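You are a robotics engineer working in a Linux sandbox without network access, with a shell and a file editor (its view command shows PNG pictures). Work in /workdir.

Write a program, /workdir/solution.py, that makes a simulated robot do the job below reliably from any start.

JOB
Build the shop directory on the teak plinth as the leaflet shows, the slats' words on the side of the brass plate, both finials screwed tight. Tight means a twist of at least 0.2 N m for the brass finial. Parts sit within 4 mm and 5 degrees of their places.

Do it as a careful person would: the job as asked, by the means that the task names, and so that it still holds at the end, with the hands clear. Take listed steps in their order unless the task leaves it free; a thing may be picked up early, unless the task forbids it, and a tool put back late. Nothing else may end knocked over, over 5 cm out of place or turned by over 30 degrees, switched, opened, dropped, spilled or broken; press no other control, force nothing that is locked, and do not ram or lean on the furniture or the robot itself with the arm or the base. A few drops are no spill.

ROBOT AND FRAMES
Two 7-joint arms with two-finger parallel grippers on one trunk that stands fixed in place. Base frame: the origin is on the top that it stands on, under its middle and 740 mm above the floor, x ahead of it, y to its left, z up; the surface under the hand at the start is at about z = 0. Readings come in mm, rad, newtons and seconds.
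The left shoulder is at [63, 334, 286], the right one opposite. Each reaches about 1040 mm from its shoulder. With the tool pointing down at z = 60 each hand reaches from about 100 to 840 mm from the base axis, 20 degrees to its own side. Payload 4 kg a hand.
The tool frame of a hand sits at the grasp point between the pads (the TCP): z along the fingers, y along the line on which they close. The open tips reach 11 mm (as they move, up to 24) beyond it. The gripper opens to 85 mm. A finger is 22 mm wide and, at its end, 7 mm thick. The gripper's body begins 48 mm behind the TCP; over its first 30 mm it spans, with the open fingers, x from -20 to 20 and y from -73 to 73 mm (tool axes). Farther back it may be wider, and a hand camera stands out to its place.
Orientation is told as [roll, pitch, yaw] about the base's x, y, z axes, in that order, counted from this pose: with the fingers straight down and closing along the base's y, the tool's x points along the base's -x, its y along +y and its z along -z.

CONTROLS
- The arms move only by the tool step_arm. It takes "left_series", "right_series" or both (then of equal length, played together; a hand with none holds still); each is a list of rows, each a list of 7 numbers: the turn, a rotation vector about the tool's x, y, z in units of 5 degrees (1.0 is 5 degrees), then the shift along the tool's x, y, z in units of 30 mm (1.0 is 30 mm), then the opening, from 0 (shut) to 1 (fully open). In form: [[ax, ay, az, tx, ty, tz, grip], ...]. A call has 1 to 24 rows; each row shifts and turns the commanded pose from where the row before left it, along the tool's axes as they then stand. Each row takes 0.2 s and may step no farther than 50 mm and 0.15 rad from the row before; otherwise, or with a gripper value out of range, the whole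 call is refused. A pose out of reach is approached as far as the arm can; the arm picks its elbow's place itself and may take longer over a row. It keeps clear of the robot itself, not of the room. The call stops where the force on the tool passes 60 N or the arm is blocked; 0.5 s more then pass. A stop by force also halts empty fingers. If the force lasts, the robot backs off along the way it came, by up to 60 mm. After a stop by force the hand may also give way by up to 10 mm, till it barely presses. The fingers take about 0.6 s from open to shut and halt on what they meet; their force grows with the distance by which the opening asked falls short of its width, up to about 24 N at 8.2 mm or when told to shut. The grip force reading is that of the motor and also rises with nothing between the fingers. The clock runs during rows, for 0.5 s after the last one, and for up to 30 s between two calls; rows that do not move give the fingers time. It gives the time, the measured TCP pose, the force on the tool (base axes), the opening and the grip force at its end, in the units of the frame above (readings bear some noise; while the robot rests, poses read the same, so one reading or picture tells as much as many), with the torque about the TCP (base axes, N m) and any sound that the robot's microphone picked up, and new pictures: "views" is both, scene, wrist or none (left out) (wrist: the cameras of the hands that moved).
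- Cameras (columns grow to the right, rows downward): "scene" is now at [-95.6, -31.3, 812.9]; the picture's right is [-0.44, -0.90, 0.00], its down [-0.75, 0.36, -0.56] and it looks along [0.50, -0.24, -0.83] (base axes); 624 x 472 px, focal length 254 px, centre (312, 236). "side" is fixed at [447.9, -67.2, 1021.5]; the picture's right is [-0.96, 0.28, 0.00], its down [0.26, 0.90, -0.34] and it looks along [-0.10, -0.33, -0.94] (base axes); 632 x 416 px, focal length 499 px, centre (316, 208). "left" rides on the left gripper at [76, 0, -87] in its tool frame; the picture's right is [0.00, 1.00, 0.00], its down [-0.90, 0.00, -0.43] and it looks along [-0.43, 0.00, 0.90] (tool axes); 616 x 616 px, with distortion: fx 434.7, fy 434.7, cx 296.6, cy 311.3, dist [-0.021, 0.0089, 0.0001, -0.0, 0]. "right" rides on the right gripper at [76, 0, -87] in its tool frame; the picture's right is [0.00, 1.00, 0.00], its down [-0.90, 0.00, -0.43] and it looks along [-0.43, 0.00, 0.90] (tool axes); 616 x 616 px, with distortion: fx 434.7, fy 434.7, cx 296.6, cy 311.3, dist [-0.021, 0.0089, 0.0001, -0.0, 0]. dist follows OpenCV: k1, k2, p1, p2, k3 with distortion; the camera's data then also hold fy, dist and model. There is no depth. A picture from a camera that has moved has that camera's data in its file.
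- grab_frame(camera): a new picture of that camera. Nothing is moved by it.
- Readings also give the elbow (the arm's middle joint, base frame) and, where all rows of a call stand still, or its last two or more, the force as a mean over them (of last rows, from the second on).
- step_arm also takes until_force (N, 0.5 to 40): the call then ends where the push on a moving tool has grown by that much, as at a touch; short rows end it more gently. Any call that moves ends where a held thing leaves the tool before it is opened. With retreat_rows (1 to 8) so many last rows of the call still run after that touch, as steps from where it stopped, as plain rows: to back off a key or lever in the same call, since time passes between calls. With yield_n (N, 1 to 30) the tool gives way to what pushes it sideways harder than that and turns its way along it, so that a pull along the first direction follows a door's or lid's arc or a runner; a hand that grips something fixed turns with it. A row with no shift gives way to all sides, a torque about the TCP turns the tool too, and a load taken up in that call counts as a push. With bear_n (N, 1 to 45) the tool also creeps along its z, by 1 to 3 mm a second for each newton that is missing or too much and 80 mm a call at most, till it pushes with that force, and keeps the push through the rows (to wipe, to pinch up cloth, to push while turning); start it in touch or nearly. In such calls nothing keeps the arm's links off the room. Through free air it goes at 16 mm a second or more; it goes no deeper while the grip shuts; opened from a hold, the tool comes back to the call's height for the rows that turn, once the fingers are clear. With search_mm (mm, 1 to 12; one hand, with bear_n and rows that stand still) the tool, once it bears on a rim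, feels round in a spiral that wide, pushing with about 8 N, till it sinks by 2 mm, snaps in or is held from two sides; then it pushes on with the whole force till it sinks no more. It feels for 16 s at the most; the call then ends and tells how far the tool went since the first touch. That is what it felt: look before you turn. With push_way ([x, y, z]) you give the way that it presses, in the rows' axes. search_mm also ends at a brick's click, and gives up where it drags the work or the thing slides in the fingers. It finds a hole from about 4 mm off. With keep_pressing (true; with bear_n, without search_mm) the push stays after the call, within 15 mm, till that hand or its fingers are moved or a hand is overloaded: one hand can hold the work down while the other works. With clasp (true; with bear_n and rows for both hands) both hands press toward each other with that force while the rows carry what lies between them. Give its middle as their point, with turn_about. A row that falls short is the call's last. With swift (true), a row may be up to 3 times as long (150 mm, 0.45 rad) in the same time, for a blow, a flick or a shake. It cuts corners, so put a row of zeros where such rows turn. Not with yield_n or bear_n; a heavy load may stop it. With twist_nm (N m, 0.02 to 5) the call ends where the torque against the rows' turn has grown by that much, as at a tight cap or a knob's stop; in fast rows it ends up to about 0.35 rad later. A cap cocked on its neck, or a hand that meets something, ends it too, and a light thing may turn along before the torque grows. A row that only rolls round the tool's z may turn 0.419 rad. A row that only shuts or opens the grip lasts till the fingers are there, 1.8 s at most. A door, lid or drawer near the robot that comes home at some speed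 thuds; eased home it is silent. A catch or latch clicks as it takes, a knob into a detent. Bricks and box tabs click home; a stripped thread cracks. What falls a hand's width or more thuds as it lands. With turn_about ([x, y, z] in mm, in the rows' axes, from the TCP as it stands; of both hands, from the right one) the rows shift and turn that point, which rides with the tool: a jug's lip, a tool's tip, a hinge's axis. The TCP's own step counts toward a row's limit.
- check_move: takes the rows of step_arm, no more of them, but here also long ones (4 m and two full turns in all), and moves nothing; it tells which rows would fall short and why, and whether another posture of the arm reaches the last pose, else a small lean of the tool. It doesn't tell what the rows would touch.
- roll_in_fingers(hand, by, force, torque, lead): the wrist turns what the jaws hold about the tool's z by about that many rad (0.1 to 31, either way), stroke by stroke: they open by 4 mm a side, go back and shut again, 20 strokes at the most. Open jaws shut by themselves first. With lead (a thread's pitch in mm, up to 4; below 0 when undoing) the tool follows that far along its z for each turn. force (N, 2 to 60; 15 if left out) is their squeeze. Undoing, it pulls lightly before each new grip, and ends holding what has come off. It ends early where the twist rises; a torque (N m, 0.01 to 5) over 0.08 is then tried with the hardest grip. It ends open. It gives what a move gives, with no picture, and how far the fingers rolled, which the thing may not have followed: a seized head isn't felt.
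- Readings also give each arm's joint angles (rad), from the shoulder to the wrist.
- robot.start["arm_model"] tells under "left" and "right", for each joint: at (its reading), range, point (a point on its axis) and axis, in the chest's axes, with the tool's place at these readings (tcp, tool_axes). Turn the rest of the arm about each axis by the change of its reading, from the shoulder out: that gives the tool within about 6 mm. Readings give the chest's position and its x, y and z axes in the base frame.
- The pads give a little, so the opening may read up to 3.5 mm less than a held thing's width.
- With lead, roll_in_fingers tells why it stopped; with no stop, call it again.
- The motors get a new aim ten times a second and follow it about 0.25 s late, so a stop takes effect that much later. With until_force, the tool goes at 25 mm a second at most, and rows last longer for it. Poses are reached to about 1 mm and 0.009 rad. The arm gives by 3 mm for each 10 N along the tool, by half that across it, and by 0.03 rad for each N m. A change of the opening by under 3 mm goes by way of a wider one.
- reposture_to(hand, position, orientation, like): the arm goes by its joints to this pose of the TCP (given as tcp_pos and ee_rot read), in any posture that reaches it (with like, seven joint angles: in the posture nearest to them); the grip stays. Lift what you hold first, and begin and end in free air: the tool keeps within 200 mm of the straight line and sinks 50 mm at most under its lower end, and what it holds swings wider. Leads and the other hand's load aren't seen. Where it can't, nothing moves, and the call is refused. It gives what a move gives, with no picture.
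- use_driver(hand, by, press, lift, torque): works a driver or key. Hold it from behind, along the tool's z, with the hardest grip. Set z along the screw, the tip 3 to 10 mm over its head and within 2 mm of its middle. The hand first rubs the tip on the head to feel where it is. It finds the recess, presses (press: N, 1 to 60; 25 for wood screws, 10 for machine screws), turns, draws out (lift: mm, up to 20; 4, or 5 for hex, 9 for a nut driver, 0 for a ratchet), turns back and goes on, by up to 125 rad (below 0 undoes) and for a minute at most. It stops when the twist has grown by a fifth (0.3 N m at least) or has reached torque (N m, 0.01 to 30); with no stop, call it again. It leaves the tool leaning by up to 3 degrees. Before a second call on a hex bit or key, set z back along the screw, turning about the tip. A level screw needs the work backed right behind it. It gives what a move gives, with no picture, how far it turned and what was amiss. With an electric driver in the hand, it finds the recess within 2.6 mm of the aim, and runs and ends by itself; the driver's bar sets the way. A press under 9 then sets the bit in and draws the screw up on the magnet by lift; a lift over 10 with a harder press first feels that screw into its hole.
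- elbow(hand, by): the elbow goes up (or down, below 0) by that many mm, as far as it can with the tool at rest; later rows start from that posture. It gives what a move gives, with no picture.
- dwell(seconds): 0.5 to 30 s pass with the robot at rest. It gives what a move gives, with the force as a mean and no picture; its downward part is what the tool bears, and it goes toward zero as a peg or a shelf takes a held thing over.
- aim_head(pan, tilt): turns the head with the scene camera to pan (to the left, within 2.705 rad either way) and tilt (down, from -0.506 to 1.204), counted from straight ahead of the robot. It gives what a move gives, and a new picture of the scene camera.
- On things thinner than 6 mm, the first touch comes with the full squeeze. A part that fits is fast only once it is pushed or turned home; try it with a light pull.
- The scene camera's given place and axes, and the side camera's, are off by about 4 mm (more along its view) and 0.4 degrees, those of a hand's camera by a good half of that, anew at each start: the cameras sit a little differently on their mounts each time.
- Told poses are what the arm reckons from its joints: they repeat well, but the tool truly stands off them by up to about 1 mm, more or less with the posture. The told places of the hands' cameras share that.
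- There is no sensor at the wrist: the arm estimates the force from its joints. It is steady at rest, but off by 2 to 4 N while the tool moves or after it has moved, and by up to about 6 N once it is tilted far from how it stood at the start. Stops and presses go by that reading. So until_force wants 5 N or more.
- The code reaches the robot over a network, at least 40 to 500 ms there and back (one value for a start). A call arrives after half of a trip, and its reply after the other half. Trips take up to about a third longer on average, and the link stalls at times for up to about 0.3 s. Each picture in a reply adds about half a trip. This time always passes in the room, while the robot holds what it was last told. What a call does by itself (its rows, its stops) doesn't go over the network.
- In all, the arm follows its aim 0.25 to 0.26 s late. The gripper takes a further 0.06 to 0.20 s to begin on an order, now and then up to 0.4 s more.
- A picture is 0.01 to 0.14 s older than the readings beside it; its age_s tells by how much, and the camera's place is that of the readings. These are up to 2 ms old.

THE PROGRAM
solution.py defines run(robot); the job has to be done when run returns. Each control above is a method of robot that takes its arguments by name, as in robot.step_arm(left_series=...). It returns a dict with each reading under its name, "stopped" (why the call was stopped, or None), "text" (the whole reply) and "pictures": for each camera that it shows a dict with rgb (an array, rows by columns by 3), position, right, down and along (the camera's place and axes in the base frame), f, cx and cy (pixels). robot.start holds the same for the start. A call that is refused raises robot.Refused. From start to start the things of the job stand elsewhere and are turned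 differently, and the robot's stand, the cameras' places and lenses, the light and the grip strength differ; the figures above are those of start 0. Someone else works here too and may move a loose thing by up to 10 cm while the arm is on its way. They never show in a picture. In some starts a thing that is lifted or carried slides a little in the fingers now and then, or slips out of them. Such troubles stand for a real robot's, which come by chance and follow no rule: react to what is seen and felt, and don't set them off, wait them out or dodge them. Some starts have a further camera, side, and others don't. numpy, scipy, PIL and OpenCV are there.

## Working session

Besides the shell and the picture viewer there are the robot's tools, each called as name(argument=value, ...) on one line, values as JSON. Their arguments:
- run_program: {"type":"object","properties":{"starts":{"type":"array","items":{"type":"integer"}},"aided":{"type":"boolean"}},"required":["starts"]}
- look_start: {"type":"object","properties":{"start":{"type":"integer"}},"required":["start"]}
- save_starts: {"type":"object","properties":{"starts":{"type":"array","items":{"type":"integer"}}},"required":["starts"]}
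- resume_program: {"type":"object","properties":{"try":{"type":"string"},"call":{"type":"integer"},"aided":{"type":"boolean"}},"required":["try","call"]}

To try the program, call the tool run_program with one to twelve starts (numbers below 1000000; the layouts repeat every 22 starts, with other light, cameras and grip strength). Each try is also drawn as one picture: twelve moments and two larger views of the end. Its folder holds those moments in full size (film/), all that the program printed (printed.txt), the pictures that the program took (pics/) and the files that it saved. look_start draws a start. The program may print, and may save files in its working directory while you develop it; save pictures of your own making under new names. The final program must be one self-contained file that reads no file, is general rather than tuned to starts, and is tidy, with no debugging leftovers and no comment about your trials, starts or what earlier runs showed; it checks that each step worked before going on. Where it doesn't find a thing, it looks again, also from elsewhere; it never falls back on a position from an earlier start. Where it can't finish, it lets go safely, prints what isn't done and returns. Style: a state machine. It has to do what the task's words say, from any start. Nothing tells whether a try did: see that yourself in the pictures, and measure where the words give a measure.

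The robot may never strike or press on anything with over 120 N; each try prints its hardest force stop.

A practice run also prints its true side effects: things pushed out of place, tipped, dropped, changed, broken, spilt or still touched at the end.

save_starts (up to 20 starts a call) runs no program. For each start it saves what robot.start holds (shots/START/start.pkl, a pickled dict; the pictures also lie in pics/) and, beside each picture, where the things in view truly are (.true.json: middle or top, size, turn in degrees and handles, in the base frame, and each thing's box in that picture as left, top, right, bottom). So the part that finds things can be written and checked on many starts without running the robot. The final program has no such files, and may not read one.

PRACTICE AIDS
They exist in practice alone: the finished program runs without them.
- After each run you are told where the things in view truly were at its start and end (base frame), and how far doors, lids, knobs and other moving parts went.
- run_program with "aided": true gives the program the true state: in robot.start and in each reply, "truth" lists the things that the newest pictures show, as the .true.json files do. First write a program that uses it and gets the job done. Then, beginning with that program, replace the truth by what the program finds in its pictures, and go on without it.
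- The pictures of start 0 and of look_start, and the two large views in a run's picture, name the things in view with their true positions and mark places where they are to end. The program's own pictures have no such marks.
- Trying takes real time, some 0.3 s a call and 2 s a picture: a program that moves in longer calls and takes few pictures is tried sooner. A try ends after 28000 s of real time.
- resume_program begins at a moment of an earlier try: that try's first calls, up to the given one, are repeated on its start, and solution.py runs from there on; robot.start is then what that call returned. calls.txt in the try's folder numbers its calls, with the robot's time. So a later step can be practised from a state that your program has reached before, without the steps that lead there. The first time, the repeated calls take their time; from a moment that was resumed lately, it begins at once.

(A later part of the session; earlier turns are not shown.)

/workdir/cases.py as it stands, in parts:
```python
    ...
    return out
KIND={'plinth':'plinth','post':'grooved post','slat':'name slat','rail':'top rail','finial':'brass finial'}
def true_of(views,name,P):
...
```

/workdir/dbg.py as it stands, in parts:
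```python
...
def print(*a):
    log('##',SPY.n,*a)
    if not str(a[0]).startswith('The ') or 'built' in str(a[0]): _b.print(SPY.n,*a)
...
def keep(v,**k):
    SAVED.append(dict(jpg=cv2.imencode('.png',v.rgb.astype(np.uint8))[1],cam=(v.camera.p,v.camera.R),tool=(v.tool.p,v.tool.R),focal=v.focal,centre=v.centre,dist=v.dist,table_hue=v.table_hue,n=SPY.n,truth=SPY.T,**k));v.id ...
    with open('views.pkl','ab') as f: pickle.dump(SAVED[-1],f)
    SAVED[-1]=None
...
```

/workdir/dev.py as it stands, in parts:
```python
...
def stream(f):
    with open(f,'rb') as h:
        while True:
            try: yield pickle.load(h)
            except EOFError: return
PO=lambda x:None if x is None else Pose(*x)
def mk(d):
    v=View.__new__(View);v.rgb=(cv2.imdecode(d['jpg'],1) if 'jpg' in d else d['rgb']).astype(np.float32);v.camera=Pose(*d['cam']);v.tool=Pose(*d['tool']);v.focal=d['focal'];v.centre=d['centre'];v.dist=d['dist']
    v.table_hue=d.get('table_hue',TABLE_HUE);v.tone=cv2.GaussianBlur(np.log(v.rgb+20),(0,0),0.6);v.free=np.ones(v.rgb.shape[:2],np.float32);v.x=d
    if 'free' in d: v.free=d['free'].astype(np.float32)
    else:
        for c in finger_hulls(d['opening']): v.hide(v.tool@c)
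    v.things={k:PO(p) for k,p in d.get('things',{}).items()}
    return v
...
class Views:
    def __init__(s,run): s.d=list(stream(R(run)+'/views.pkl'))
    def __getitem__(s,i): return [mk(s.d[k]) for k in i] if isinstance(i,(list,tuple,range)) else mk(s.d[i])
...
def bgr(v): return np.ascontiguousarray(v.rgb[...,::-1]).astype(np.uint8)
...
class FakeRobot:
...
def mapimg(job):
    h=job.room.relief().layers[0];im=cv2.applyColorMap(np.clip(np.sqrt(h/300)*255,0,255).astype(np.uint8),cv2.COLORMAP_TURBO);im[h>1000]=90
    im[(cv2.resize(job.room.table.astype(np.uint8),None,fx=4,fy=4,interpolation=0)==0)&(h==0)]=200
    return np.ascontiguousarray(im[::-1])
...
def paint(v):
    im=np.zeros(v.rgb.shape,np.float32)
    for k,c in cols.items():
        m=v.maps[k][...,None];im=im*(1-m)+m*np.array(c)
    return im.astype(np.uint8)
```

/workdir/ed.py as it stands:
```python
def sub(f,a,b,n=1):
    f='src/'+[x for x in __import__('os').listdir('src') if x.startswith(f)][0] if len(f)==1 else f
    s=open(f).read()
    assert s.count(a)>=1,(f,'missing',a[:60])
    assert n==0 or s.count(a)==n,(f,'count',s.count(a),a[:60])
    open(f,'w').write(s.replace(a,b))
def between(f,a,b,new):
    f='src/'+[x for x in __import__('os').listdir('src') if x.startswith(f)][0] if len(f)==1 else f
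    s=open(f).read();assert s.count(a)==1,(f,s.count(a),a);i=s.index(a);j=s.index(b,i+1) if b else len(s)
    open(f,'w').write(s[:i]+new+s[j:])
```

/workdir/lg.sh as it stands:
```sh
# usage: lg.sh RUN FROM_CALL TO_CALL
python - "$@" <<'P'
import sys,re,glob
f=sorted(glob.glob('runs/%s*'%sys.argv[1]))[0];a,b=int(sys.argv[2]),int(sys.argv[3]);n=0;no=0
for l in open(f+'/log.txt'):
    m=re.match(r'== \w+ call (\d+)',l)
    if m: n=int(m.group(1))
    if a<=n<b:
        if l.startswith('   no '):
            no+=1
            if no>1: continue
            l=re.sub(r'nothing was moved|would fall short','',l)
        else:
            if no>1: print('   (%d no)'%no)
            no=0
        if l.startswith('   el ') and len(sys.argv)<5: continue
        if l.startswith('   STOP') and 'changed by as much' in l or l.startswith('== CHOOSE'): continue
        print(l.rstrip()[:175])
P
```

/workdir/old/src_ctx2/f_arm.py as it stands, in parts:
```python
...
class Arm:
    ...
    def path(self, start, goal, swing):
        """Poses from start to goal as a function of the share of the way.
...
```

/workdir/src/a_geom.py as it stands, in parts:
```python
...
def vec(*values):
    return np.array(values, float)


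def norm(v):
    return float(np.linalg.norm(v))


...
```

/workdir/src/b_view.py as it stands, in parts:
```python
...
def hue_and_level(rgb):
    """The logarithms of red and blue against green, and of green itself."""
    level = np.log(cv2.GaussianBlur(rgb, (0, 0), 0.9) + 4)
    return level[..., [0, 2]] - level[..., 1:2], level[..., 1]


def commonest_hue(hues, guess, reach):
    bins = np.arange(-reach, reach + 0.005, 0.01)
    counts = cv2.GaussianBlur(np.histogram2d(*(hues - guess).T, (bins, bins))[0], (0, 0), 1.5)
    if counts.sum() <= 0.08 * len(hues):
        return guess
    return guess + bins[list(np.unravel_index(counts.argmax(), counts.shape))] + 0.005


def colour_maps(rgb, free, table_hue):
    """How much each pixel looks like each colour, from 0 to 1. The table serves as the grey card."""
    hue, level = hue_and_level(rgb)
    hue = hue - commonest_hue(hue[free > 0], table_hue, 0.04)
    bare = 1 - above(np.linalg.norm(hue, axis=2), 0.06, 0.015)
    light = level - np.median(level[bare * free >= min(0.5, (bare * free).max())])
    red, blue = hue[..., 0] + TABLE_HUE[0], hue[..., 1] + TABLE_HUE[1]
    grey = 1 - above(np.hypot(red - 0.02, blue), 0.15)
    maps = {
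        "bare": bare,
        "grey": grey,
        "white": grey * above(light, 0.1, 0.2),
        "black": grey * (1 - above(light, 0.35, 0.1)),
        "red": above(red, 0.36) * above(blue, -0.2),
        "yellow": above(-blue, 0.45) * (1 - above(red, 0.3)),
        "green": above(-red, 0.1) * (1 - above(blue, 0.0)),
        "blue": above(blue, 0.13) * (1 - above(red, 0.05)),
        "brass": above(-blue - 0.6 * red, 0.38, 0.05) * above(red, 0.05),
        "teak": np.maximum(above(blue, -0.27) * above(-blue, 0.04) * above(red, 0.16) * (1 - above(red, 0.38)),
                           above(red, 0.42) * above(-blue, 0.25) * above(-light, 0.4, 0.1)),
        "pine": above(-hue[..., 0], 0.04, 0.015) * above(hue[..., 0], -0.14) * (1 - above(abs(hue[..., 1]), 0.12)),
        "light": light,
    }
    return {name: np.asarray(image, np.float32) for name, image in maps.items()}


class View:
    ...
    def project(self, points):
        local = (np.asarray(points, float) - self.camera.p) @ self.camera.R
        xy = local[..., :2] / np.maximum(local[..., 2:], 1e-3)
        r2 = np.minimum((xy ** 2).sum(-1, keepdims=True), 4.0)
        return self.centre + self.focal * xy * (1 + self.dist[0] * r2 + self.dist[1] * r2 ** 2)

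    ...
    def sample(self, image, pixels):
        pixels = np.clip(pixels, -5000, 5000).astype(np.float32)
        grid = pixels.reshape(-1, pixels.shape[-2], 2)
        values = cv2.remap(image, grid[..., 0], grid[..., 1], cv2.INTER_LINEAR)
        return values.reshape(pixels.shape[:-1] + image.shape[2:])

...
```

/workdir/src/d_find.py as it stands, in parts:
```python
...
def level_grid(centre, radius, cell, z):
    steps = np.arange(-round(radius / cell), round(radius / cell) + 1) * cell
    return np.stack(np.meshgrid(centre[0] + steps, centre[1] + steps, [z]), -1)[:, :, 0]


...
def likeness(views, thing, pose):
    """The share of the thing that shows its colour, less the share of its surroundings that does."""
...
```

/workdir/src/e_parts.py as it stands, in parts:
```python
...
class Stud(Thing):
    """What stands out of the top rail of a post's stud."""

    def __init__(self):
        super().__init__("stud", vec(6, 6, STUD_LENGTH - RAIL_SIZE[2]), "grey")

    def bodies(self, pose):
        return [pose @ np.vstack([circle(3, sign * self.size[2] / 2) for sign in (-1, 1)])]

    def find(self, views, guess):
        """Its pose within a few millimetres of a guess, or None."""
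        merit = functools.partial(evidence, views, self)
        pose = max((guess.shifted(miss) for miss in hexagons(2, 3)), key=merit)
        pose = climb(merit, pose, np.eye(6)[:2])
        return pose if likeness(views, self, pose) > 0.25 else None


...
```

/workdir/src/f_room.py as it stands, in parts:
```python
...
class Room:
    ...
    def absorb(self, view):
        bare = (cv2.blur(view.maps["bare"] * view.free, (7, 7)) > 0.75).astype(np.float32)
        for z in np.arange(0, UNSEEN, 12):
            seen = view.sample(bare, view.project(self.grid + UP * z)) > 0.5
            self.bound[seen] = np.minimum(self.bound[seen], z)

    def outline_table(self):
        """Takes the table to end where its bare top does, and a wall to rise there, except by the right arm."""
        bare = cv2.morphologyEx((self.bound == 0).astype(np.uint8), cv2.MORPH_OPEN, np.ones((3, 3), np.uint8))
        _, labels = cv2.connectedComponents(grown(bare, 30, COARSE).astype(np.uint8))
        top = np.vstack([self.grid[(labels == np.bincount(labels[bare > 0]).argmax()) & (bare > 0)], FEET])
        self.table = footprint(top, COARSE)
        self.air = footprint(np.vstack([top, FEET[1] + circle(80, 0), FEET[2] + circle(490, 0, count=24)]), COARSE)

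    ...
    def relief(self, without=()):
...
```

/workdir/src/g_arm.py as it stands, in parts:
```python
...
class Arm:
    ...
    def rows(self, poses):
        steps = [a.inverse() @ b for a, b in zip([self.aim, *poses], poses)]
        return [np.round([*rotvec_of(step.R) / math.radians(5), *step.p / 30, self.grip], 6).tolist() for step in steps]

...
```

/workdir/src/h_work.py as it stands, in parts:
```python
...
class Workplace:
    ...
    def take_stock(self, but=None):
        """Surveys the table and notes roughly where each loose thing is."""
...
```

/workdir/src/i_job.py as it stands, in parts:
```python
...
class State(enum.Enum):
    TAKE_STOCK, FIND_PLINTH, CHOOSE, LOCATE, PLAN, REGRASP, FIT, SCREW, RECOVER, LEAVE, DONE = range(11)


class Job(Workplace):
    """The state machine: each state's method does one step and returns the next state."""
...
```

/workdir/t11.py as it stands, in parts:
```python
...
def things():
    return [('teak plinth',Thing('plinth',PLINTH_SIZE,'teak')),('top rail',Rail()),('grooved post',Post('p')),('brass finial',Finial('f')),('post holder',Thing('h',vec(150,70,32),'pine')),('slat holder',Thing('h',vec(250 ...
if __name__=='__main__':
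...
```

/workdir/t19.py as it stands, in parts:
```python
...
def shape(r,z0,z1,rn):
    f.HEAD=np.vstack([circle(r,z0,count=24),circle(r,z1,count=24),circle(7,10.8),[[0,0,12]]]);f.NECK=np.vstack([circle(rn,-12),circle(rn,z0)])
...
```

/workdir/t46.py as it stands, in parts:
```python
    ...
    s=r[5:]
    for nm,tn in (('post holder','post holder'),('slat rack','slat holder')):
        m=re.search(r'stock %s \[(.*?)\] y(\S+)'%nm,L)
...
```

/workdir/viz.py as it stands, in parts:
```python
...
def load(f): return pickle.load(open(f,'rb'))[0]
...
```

View /workdir/tmp/a.png

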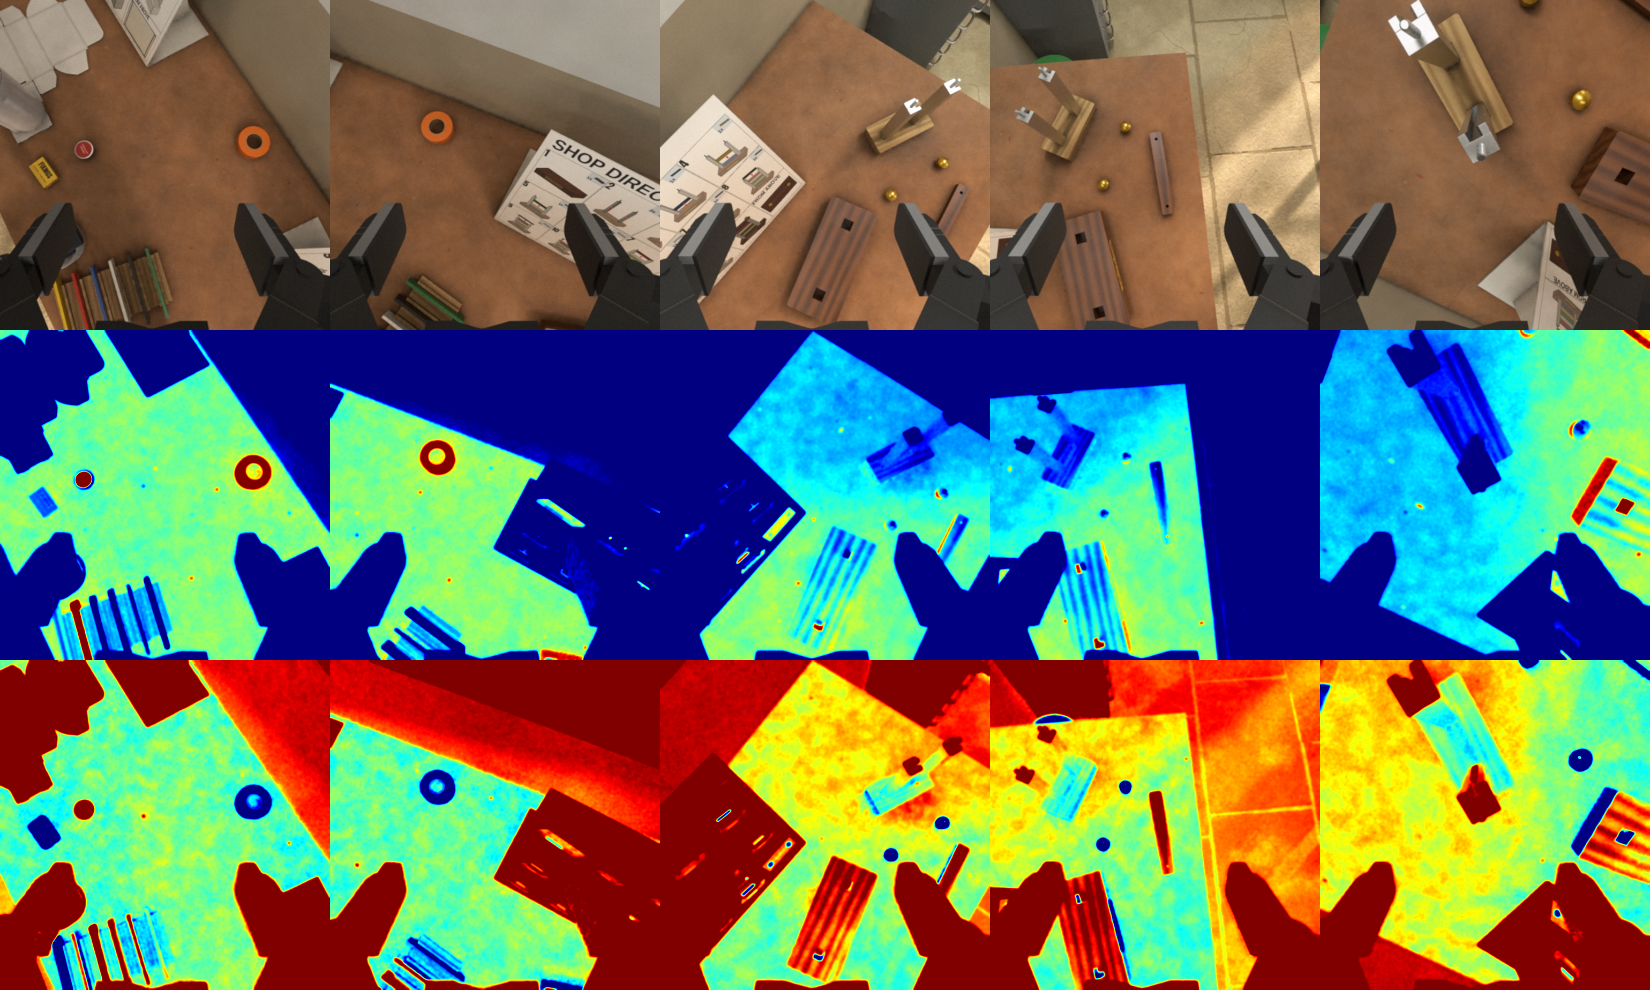

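```bash
cd /workdir && cat > t48.py <<'P'
from dev import *
import itertools as it
seen=set();tiles=[];keep={}
for r in sorted(glob.glob('runs/0[12][1-9]*'),reverse=True):
    s=int(r.split('start')[1])
    import os
    if s in seen or not os.path.exists(r+'/views.pkl'): continue
    ds=list(it.islice(stream(r+'/views.pkl'),10))
    if len(ds)<6 or ds[0].get('state')!='TAKE_STOCK' or 'table_hue' not in ds[0]: continue
    seen.add(s);keep[s]=ds
    g=level_grid(vec(280,-380,0),620,5,0);acc=[]
    for d in ds[1:6]:
        v=mk(d);h,l=hue_and_level(v.rgb);h=cv2.GaussianBlur(h-v.table_hue,(0,0),2).astype(np.float32);px=v.project(g)
        a=v.sample(h,px);a[(v.sample(v.free,px)<.99)]=9;acc.append(a)
    acc=np.array(acc);k=np.linalg.norm(acc,axis=3).argmin(0);h=np.take_along_axis(acc,k[None,...,None],0)[0]
    im=np.clip(np.stack([128+h[...,1]*1000,np.full(h.shape[:2],128),128+h[...,0]*1000],-1),0,255).astype(np.uint8);im[np.linalg.norm(h,axis=2)>.22]=0
    im=np.ascontiguousarray(im[::-1]);cv2.putText(im,str(s),(3,20),0,.7,(0,255,255),2);tiles.append(im)
pickle.dump(keep,open('tmp/surveys.pkl','wb'))
while len(tiles)%7: tiles.append(tiles[0]*0)
cv2.imwrite('tmp/a.png',np.vstack([np.hstack(tiles[k:k+7]) for k in range(0,len(tiles),7)]));print(len(seen))
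P
python t48.py
```

```text
27
```

View /workdir/tmp/a.png

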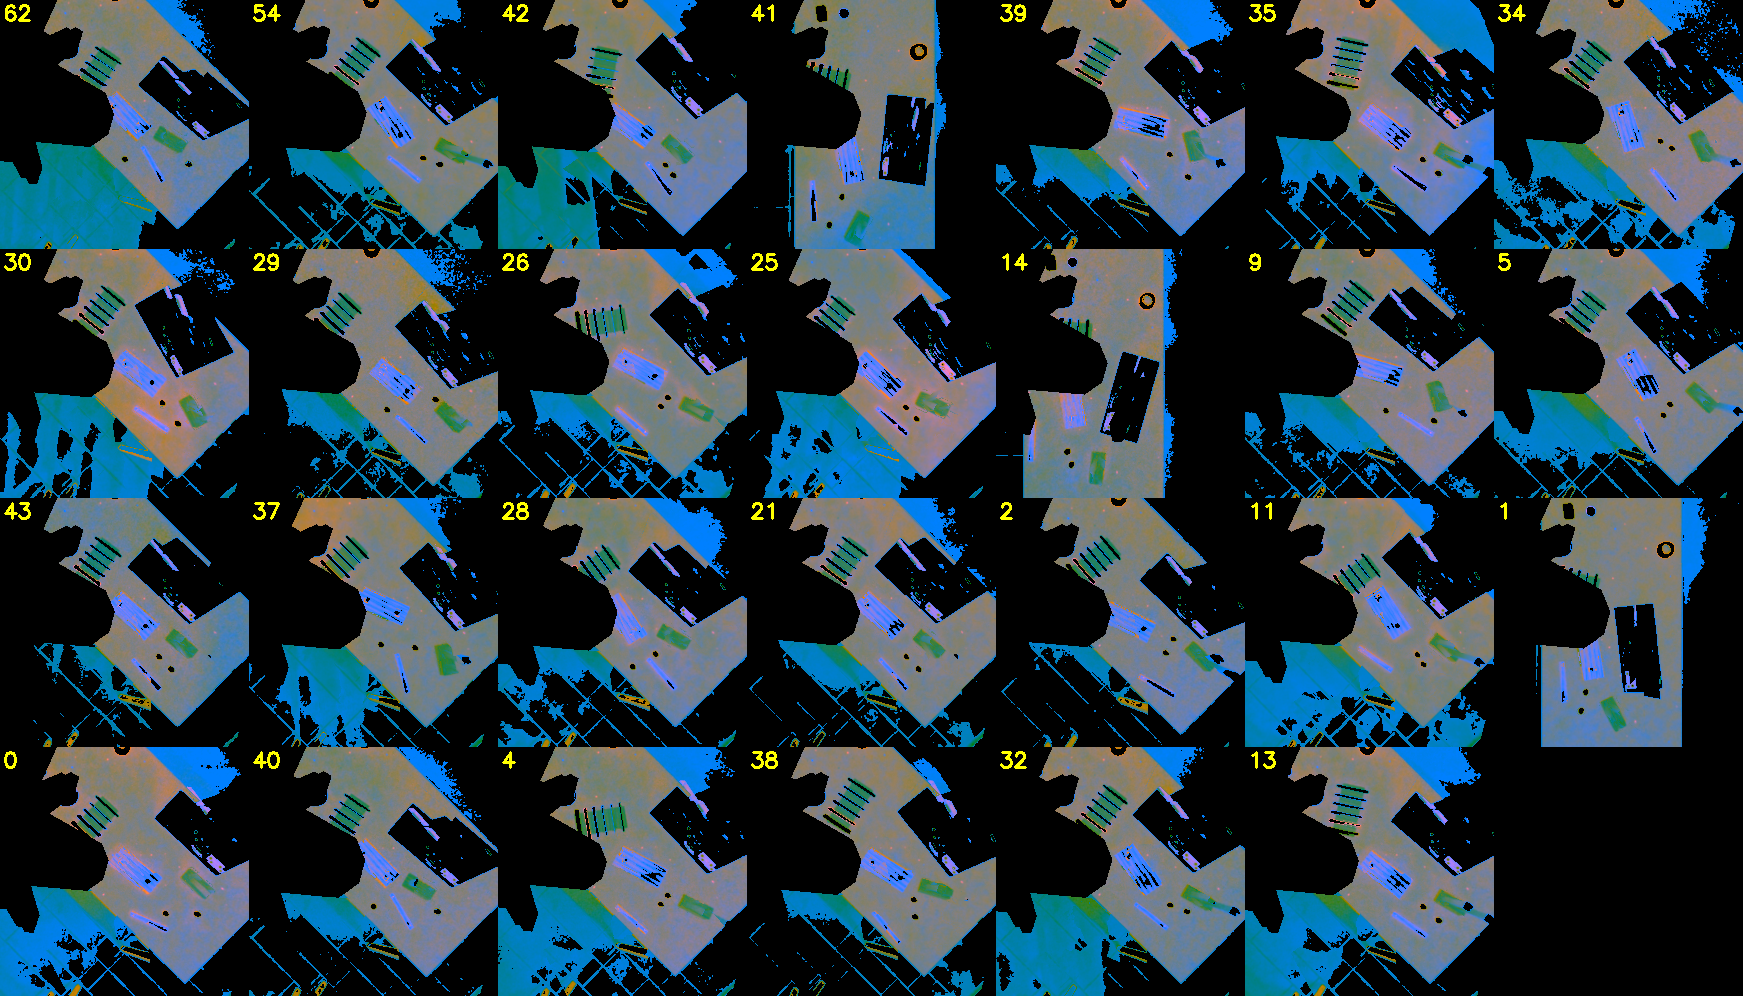

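```bash
cd /workdir && cp -r src old/src_025b 2>/dev/null; python - <<'P'
from ed import *
sub('b','''def colour_maps(rgb, free, table_hue):
    """How much each pixel looks like each colour, from 0 to 1. The table serves as the grey card."""
    hue, level = hue_and_level(rgb)
    hue = hue - commonest_hue(hue[free > 0], table_hue, 0.04)
''','''def tint(hue, free):
    """How the colour of the light drifts over a picture, followed along the smooth table from where its hue is 0."""
    small, shown = (cv2.resize(np.float32(image), None, fx=0.25, fy=0.25, interpolation=cv2.INTER_AREA)
                    for image in (hue, free))
    smooth = (np.linalg.norm(cv2.morphologyEx(small, cv2.MORPH_GRADIENT, np.ones((3, 3))), axis=2) < 0.07) * shown
    drift = np.zeros_like(small)
    for _ in range(10):
        table = cv2.morphologyEx(smooth * (np.linalg.norm(small - drift, axis=2) < 0.03), cv2.MORPH_OPEN, np.ones((4, 4)))
        sums = np.dstack([small * table[..., None], table])
        sums = cv2.GaussianBlur(sums, (0, 0), 4) + 0.1 * cv2.blur(sums, (61, 61))
        drift = np.clip(sums[..., :2] / (sums[..., 2:] + 0.002), -0.12, 0.12)
    return cv2.resize(drift, hue.shape[1::-1])


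def colour_maps(rgb, free, table_hue):
    """How much each pixel looks like each colour, from 0 to 1. The table serves as the grey card."""
    hue, level = hue_and_level(rgb)
    hue = hue - commonest_hue(hue[free > 0], table_hue, 0.04)
    hue = hue - tint(hue, free)
''')
P
cat > t49.py <<'P'
from dev import *
import dev
K=pickle.load(open('tmp/surveys.pkl','rb'))
new=dev.tint;old=lambda h,f:0
cases=eval(sys.argv[1]);rows=[[],[],[],[]]
for s,i in cases:
    d=K[s][i] if isinstance(s,int) else Views(s).d[i]
    rows[0].append(cv2.resize(bgr(mk(d)),(240,240)))
    for k,f in ((1,old),(2,new)):
        dev.tint=f;t=time.time();rows[k].append(cv2.resize(paint(mk(d)),(240,240)))
    v=mk(d);h,l=hue_and_level(v.rgb);h=h-commonest_hue(h[v.free>0],v.table_hue,.04);t=time.time();h=new(h,v.free);t=time.time()-t
    rows[3].append(cv2.resize(np.clip(np.stack([128+h[...,1]*1000,np.full(h.shape[:2],128),128+h[...,0]*1000],-1),0,255).astype(np.uint8),(240,240)))
print(t)
cv2.imwrite('tmp/a.png',np.vstack([np.hstack(r) for r in rows]))
P
python t49.py '[(41,4),(41,5),(41,8),(30,4),(37,1),(2,3),(2,6),(2,7)]'
```

```text
0.015288829803466797
```

View /workdir/tmp/a.png

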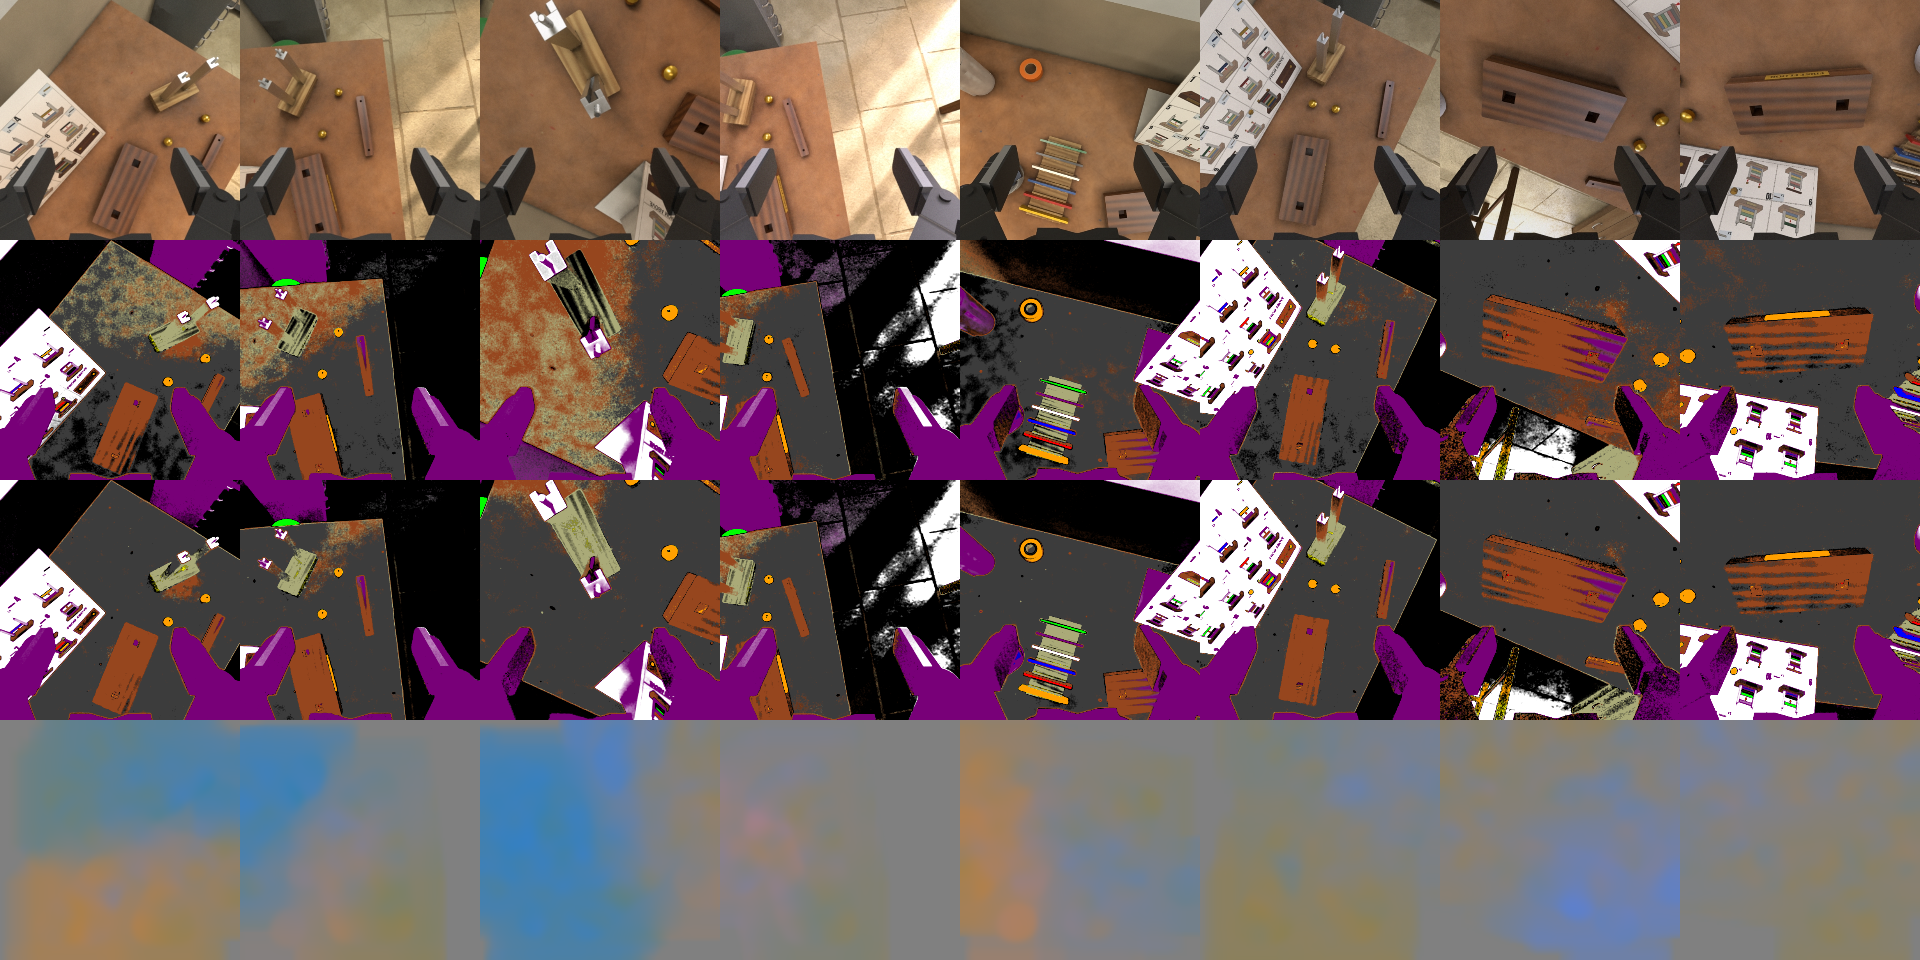

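```bash
cd /workdir && python - <<'P'
from ed import *
sub('b','''    for _ in range(10):
        table = cv2.morphologyEx(smooth * (np.linalg.norm(small - drift, axis=2) < 0.03), cv2.MORPH_OPEN, np.ones((4, 4)))
''','''    for _ in range(20):
        alike = np.linalg.norm(small - drift, axis=2) < 0.03
        table = cv2.morphologyEx(smooth * alike, cv2.MORPH_OPEN, np.ones((3, 3)))
''')
P
cat > t50.py <<'P'
# offline take_stock on saved surveys, old vs new tint
from dev import *
import dev
K=pickle.load(open('tmp/surveys.pkl','rb'))
new=dev.tint;old=lambda h,f:0
tiles=[]
for s,ds in K.items():
    T={}
    for d in ds[:8]:
        for t in d['truth'] or []:
            L=T.setdefault(t['name'],[])
            if all(norm(np.array(t['centre'])-c)>5 for c in L): L.append(np.array(t['centre']))
    out='%3d'%s
    for f in ((old,new) if len(sys.argv)>1 else (new,)):
        dev.tint=f;job=Job(FakeRobot());vs=[mk(d) for d in ds[:6]]
        def survey():
            for v in vs: job.room.absorb(v)
            job.room.outline_table();return vs
        job.survey=survey;job.take_stock();e=[]
        for t in job.room.things:
            key={'slat rack':'slat holder','plinth':'teak plinth','post holder':'post holder','top rail':'top rail'}.get(t.name) or {'post':'grooved post','slat':'name slat','finial':'brass finial'}[t.name.split()[-1]]
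            e.append('  -' if t.pose is None else '  ?' if key not in T else '%3.0f'%min(norm((t.pose.p-c)[:2]) for c in T[key]))
        out+=' |'+''.join(e)+' free %d'%((job.room.relief().layers[0]==0)[::4,::4]&job.room.table).sum()
    print(out,flush=True);im=cv2.resize(mapimg(job)[120:,80:560],None,fx=.5,fy=.5);cv2.putText(im,str(s),(3,20),0,.7,(0,255,255),2);tiles.append(im)
while len(tiles)%7: tiles.append(tiles[0]*0)
cv2.imwrite('tmp/a.png',np.vstack([np.hstack(tiles[k:k+7]) for k in range(0,len(tiles),7)]))
P
time python t50.py both
```

```text
 62 |  3  2  4  1  1  2  3  3  1  2  3  2  2  1 free 6201 |  3  2  3  1  1  1  4  2  1  2  4  2  2  2 free 6311
 54 |  1  1 13  1  1  1  2  1  4  2  4  1  1  1 free 6458 |  1  1 13  1  1  4  0  2  0  2  3  0  1  1 free 6533
 42 |  0  2  4  1  0  0  3  1  1  3  2  1  1  1 free 6629 |  1  2  4  1  1  1  3  5  1  2  1  1  1  1 free 6671
 41 |  3  ?344  2  2  3  4  1  2  2  3  4  2  3 free 6965 |  3  ?  5  2  2  3  1  1  3  2  2  4  2  3 free 7732
 39 |  2  2 10  1  1  2  2  6  3  4  3  2  1  1 free 6527 |  1  1 10  1  1  0  4  6  2  3  1  2  1  1 free 6652
 35 |  0 26 14  2  2  1  1  2  2  0  2  2  1  1 free 5962 |  1  4 14  2  1  3  1  1  1  1  2  1  1  1 free 6619
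 34 |  1  0 10  2  1  0  2  1  0  1  1  2  0  1 free 6380 |  1  0 12  2  2  0  2  1  3  1  2  2  1  1 free 6464
 30 |  1  4  4  2  1  3  1  2  2  1  2  1  1  1 free 5647 |  1  3  3  2  2  4  2  2  5  3  2  1  1  1 free 6169
 29 |  1  ? 11  2  2  3  3  2  1  6  1  1  1  1 free 6184 |  1  ? 12  2  2  2  3  1  1  1  3  2  1  1 free 6343
 26 |  1  1 15  0  1  1  2  1  7  5  2  1  0  1 free 6436 |  1  1 13  0  0  1  3  1  7  1  7  1  0  0 free 6498
 25 |  1  3  7  1  1  3  4  2  1  4  3  1  2  1 free 5471 |  1  3  7  1  1  3  5  2  2  5  4  1  2  1 free 6325
 14 | 26  1  6  1  0  1  3  3  3  7  4  2  0  0 free 7087 | 39  1  5  1  1  3  3  2  2  3  8  2  0  0 free 7270
  9 |  2  2  3  3  2  1  3  2  3  2  4  3  1  2 free 6558 |  1  2  3  2  2  4  3  2  5  1  2  2  1  2 free 6563
  5 |  1  ? 13  2  2  1  3  4  3  3  2  0  2  2 free 6450 |  1  ? 13  2  2  1  2  1  1  3  2  0  2  2 free 6463
 43 |  1  2  1  1  1  1  2  4  1  0  5  0  1  0 free 5582 |  1  1  1  1  1  0  1  1  2  2  3  0  1  0 free 6256
 37 |  1  1 10  1  1  1  2  3  1  6  1  1  1  1 free 5421 |  1  1 10  1  1  1  2  2  1  6  1  1  1  1 free 6356
 28 |  0  2  3  1  2  2  3  0  1  1  2  1  2  1 free 6218 |  1  1  1  1  1  2  1  3  1  2  2  1  2  1 free 6262
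 21 |  2  2  5  3  3  1  3  1  4  4  2  3  3  4 free 6300 |  1  2  5  3  3  1  3  1  4  2  1  3  3  4 free 6314
  2 |  7  3 10  0  0  2  2  0  3  1  0  3  1  1 free 6311 |  2  3 11  0  1  2  2  0  1  2  1  3  1  1 free 6381
 11 |  3  4 15  1  1  5  2  1  3  0  4  5  5  4 free 6349 |  3  4 15  1  1  8  2  3  2  3  1  5  5  4 free 6366
  1 |  3  2  9  0  0  1  3  2  2  5  7  3  2  2 free 7813 |  3  1  9  0  0  1  3  0  2  2  5  2  1  2 free 7860
  0 |  2  1  7  1  1  0  5  3  1  4  1  1  0  1 free 6693 |  1  0  6  1  1  1  3  3  1  3  3  1  0  1 free 6743
 40 |  2  0  2  1  1  2  2  0  2  1  2  1  1  1 free 6267 |  1  1  2  1  1  1  2  3  1  4  1  2  1  1 free 6307
  4 |  0  1 13  2  2  2  3  3  3  3  2  0  2  1 free 6420 |  1  1 11  2  2  1  3  3  2  3  3  0  1  1 free 6426
 38 |  1  3 10  1  2  2  1  1  1  1  1  1  1  1 free 6332 |  1  2  9  2  2  1  2  2  2  1  2  1  1  1 free 6346
 32 |  1  2 14  1  0  2  2  4  2  1  1  1  0  1 free 6402 |  1  2 14  0  0  2  2  1  2  1  1  2  1  1 free 6487
 13 |  2  3 16  1  1  1  1  3  2  1  3  3  1  0 free 6638 |  1  3 15  1  1  1  2  2  7  1  1  3  1  0 free 6648
real	2m33.908s
user	2m36.562s
sys	0m3.499s
```

View /workdir/tmp/a.png

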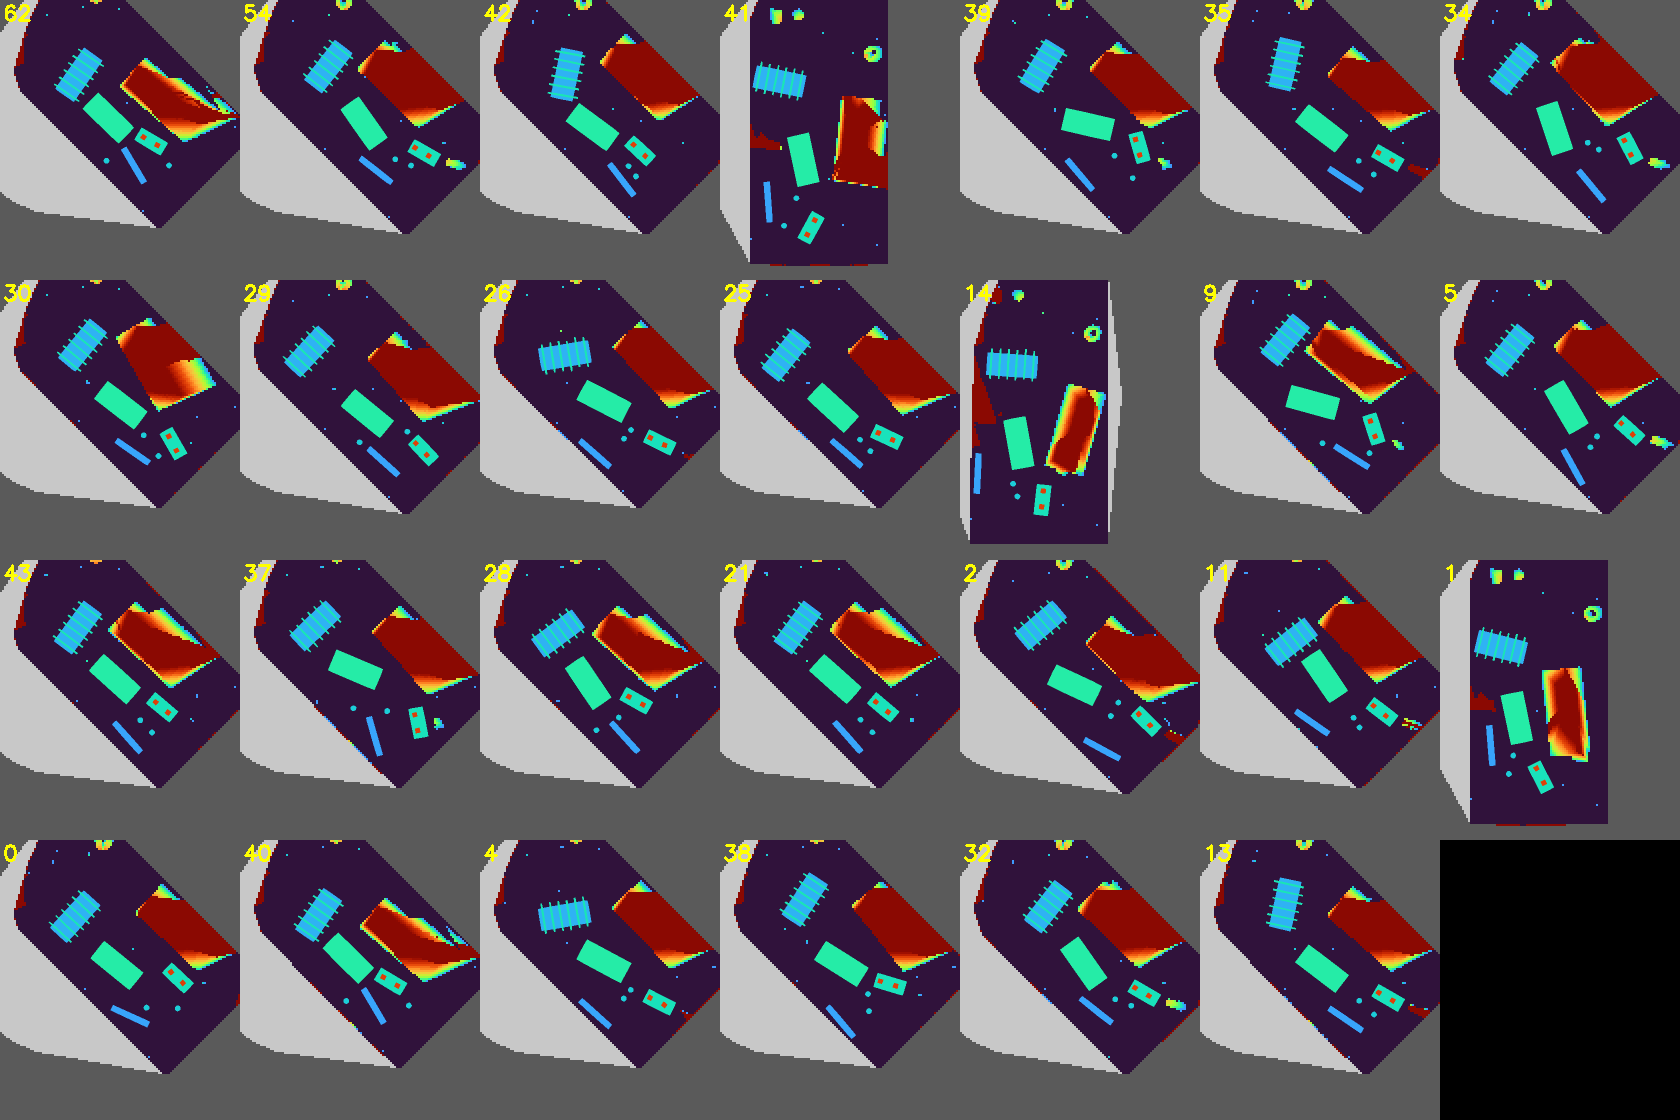

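```bash
cd /workdir && cat > t51.py <<'P'
from dev import *
import dev,collections
new=dev.tint;old=lambda h,f:0
job=Job(FakeRobot());by={t.name:t for t in job.room.things};res=collections.defaultdict(list)
for r in sorted(glob.glob('runs/02[25]*')):
    D_=list(stream(r+'/views.pkl'))
    for i,d in enumerate(D_[:110]):
        if d['state'] in('FIT','REGRASP') and not d['load'] and d['part']: th=by[d['part']];P=PO(d['things'][th.name])
        elif d['state']=='FIND_PLINTH' and i<8 and i+2<len(D_): th=job.plinth;P=PO(D_[min(i+3,len(D_)-1)]['things']['plinth'])
        elif d['state']=='LOCATE' and d['part'] and i+2<len(D_) and i%2: th=by[d['part']];P=PO(d['things'][th.name])
        else: continue
        if P is None: continue
        x=[]
        for f in(old,new):
            dev.tint=f;x.append(likeness([mk(d)],th,P))
        res[th.colour+' '+th.name.split()[-1]].append((*x,r[5:],i))
for k,v in res.items():
    a=np.array([x[:2] for x in v]);w=sorted(v,key=lambda x:x[1]-x[0])[:3]
    print('%-14s n%3d old %.2f new %.2f'%(k,len(a),*a.mean(0)),' worst',[('%.2f>%.2f'%x[:2],*x[2:]) for x in w])
P
time python t51.py
```

```text
teak plinth    n 48 old 0.65 new 0.70  worst [('0.69>0.68', '025_start30', 7), ('0.68>0.68', '022_start30', 7), ('0.57>0.57', '025_start14', 7)]
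white post     n162 old 0.61 new 0.61  worst [('0.77>0.74', '025_start35', 27), ('0.69>0.66', '025_start30', 9), ('0.68>0.65', '022_start30', 10)]
blue slat      n 98 old 0.91 new 0.91  worst [('0.86>0.72', '022_start11', 29), ('0.85>0.80', '025_start54', 31), ('0.94>0.90', '025_start25', 27)]
yellow slat    n110 old 0.87 new 0.87  worst [('0.94>0.89', '025_start54', 33), ('0.64>0.61', '025_start29', 35), ('0.90>0.87', '022_start9', 31)]
green slat     n 80 old 0.86 new 0.86  worst [('0.95>0.93', '022_start9', 43), ('0.84>0.82', '022_start9', 44), ('0.91>0.90', '025_start54', 41)]
white slat     n 82 old 0.86 new 0.86  worst [('0.85>0.81', '025_start35', 52), ('0.94>0.93', '022_start9', 53), ('0.93>0.91', '025_start29', 51)]
red slat       n115 old 0.76 new 0.75  worst [('0.87>0.77', '022_start43', 56), ('0.78>0.69', '022_start37', 55), ('0.87>0.79', '022_start2', 59)]
black slat     n 73 old 0.77 new 0.76  worst [('0.74>0.68', '022_start1', 77), ('0.76>0.73', '025_start14', 107), ('0.79>0.76', '025_start35', 65)]
teak rail      n 65 old 0.56 new 0.61  worst [('0.59>0.51', '025_start30', 73), ('-0.13>-0.15', '025_start26', 75), ('-0.20>-0.21', '025_start26', 77)]
brass finial   n135 old 0.74 new 0.74  worst [('0.86>0.85', '025_start30', 76), ('0.89>0.88', '025_start30', 81), ('0.94>0.93', '025_start42', 90)]
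real	2m11.189s
user	1m56.248s
sys	0m14.154s
```

```bash
cd /workdir && grep -h "Trouble" runs/025_start{14,25,54,39,29,30,34,35,42}/log.txt /dev/null | head -0; for s in 14 25 29 30 34 35 39 42 54; do echo "-- $s: $(grep -h Trouble runs/025_start$s/log.txt | cut -c4-70 | tr '\n' ';') $(tail -1 runs/025_start$s/log.txt)"; done; sh lg.sh 025_start54 370 560 | grep -v "^   view\|hop" | cut -c1-150 | head -90
```

```text
-- 14: 401 Trouble: the white slat slipped out of the fingers.;445 Trouble: the white slat slipped out of the fingers.;556 Trouble: the red slat slipped out of the fingers.;592 Trouble: no hand can get at the red slat.;638 Trouble: no hand can get at the red slat.;682 Trouble: no hand can get at the red slat.; END call 1325 t 2079.9 cpu 56.068638214
-- 25: 547 Trouble: the fingers did not get hold of the first finial.; END call 731 t 1460.0 cpu 29.090183705
-- 29: 385 Trouble: the red slat slipped out of the fingers.;486 Trouble: the black slat slipped out of the fingers.; END call 796 t 1622.0 cpu 33.409629262
-- 30:  END call 616 t 1319.5 cpu 25.85199225
-- 34: 288 Trouble: the green slat slipped out of the fingers.; END call 754 t 1573.6 cpu 30.688075265
-- 35:  END call 631 t 1383.0 cpu 27.641819315
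-- 39: 246 Trouble: the green slat has swung in the fingers.;293 Trouble: the green slat slipped out of the fingers.; END call 677 t 1348.0 cpu 27.478191278
-- 42: 325 Trouble: the red slat slipped out of the fingers.; END call 742 t 1641.6 cpu 30.449158877
-- 54: 385 Trouble: the red slat does not go into the grooves.;438 Trouble: the red slat does not go into the grooves.;487 Trouble: the red slat does not go into the grooves.;607 Trouble: the top rail slipped out of the fingers.; END call 849 t 1682.4 cpu 35.419027246
== RECOVER call 385 t=658 cpu=18 red slat
  put right [ 275. -485.   13.] y112.5 t0.0 +z lean2
   TEXT 394 right hand out of reach, approached as far as the arm can: row 1
   push 395 [ 289.  -517.    36.6] short 6.9 F [-0.3 -0.8  0.1]
== FIND_PLINTH call 397 t=680 cpu=19 red slat
  fit plinth [ 369.  -367.5   19.5] y-55.0 t0.0 +z m0.77 from [ 368.6 -367.8   19.5] y-55.0 t0.0 +z TRUE d[ 0.   0.5 -0.5] y-55 t0
== LOCATE call 409 t=696 cpu=19 red slat
  fit red slat [ 274.8 -483.7   13. ] y112.8 t0.0 +z m0.91 from [ 275. -485.   13.] y112.5 t0.0 +z TRUE d[-0.2  0.3 -0. ] y113 t0
   read red slat True [ 274.8 -483.7   13. ] y112.8 t0.0 +z
== PLAN call 416 t=707 cpu=19 red slat
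== FIT call 417 t=707 cpu=19 red slat
  pick right red slat grasp [-36.   0.  23.] lean0
   push 425 [ 288.3 -516.4   36.4] short 0.4 F [ 0.8 -1.4 -1.4]
  picked 427 6.1
   load share 0.86 d [-3.9  0.3  4.7] [ 0.1  3.4 -0.3]
   frame d [ 0.8  0.4 -0.2]
   push 436 [ 350.  -340.6  205.9] short -0.3 F [0.5 0.3 2.5]
   push 437 [ 350.5 -339.9  190. ] short 18.3 F [ 0.5  0.2 -1.3]
## 438 Trouble: the red slat does not go into the grooves.
== RECOVER call 438 t=747 cpu=20 red slat
  put right [ 275. -485.   13.] y112.5 t0.0 +z lean3
   push 447 [ 288.3 -515.8   44.6] short 15.7 F [ 0.2 -0.2 -2.5]
== FIND_PLINTH call 449 t=766 cpu=20 red slat
  fit plinth [ 369.  -367.4   19.5] y-54.9 t0.0 +z m0.77 from [ 369.  -367.5   19.5] y-55.0 t0.0 +z TRUE d[-0.   0.6 -0.5] y-55 t0
== LOCATE call 460 t=781 cpu=20 red slat
  fit red slat [ 274. -483.   13.] y113.2 t0.0 +z m0.91 from [ 275. -485.   13.] y112.5 t0.0 +z TRUE d[ 0. -0. -0.] y113 t0
   read red slat True [ 274. -483.   13.] y113.2 t0.0 +z
== PLAN call 467 t=792 cpu=20 red slat
== FIT call 468 t=792 cpu=20 red slat
  pick right red slat grasp [-36.   0.  23.] lean0
   push 474 [ 287.8 -515.7   36.5] short 0.5 F [ 0.6  0.2 -0.5]
  picked 476 6.1
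   load share 0.86 d [-3.1  0.3  3.9] [ 0.   2.4 -0.2]
   frame d [ 0.7  0.4 -0. ]
   push 485 [ 350.  -340.1  208.4] short 0.6 F [-1.3  0.6  1.4]
   push 486 [ 350.3 -340.1  187.7] short 14.3 F [-1.4 -1.2 -0.1]
## 487 Trouble: the red slat does not go into the grooves.
== RECOVER call 487 t=829 cpu=21 red slat
  put right [ 275. -485.   13.] y112.5 t0.0 +z lean2
   push 496 [ 287.5 -515.6   43.8] short 13.4 F [ 0.1 -0.4 -0.9]
== FIND_PLINTH call 498 t=848 cpu=21 red slat
  fit plinth [ 369.1 -367.6   19.5] y-55.1 t0.0 +z m0.76 from [ 369.  -367.4   19.5] y-54.9 t0.0 +z TRUE d[ 0.1  0.4 -0.5] y-55 t0
== LOCATE call 508 t=861 cpu=21 red slat
  fit red slat [ 274.7 -483.5   13. ] y112.8 t0.0 +z m0.91 from [ 275. -485.   13.] y112.5 t0.0 +z TRUE d[-0.3  0.5 -0. ] y113 t0
   read red slat True [ 274.7 -483.5   13. ] y112.8 t0.0 +z
== PLAN call 514 t=871 cpu=22 red slat
== FIT call 515 t=871 cpu=22 red slat
  pick right red slat grasp [-36.   0.  23.] lean0
   push 521 [ 289.3 -516.    36.2] short 0.2 F [ 0.4 -0.6 -2.4]
  picked 523 6.1
   load share 0.92 d [0.3 0.1 0.8] [-0.1 -0.5  0.1]
   frame d [ 0.4  0.2 -0.1]
   push 532 [ 348.4 -338.2  211.8] short -0.4 F [ 1.1 -0.4 -1.6]
   push 533 [ 348.9 -337.6  178.9] short 1.1 F [-0.6 -1.3  3.4]
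== LOCATE call 535 t=910 cpu=22 red slat
  fit red slat [ 368.  -365.8  156. ] y-55.1 t0.0 +z m0.86 from [ 369.1 -367.6  156. ] y-55.1 t0.0 +z TRUE d[-1.   2.2  0. ] y-55 t0
## 547 The red slat is in place.
== LOCATE call 547 t=932 cpu=22 black slat
  fit black slat [229.9 -31.7  21. ] y-37.7 t0.0 +z m0.91 from [226.8 -29.   21. ] y-37.8 t0.0 +z TRUE d[-0.1  0.3  0. ] y-38 t0
   read black slat True [229.9 -31.7  21. ] y-37.7 t0.0 +z
== PLAN call 554 t=942 cpu=23 black slat
== FIT call 555 t=942 cpu=23 black slat
  pick right black slat grasp [36.  0. 23.] lean0
   push 562 [257.5 -53.3  43.9] short -0.1 F [-0.2 -1.7 -0.9]
  picked 564 6.1
   load share 0.94 d [ 0.2 -0.  -0. ] [-0.  -0.   0.1]
   frame d [-0.6 -0.2 -0.2]
   push 573 [ 389.1 -397.   212.1] short -0.1 F [ 0.  -1.2 -1.6]
   push 574 [ 389.  -397.2  204.5] short 0.7 F [-0.8  0.   2.5]
```

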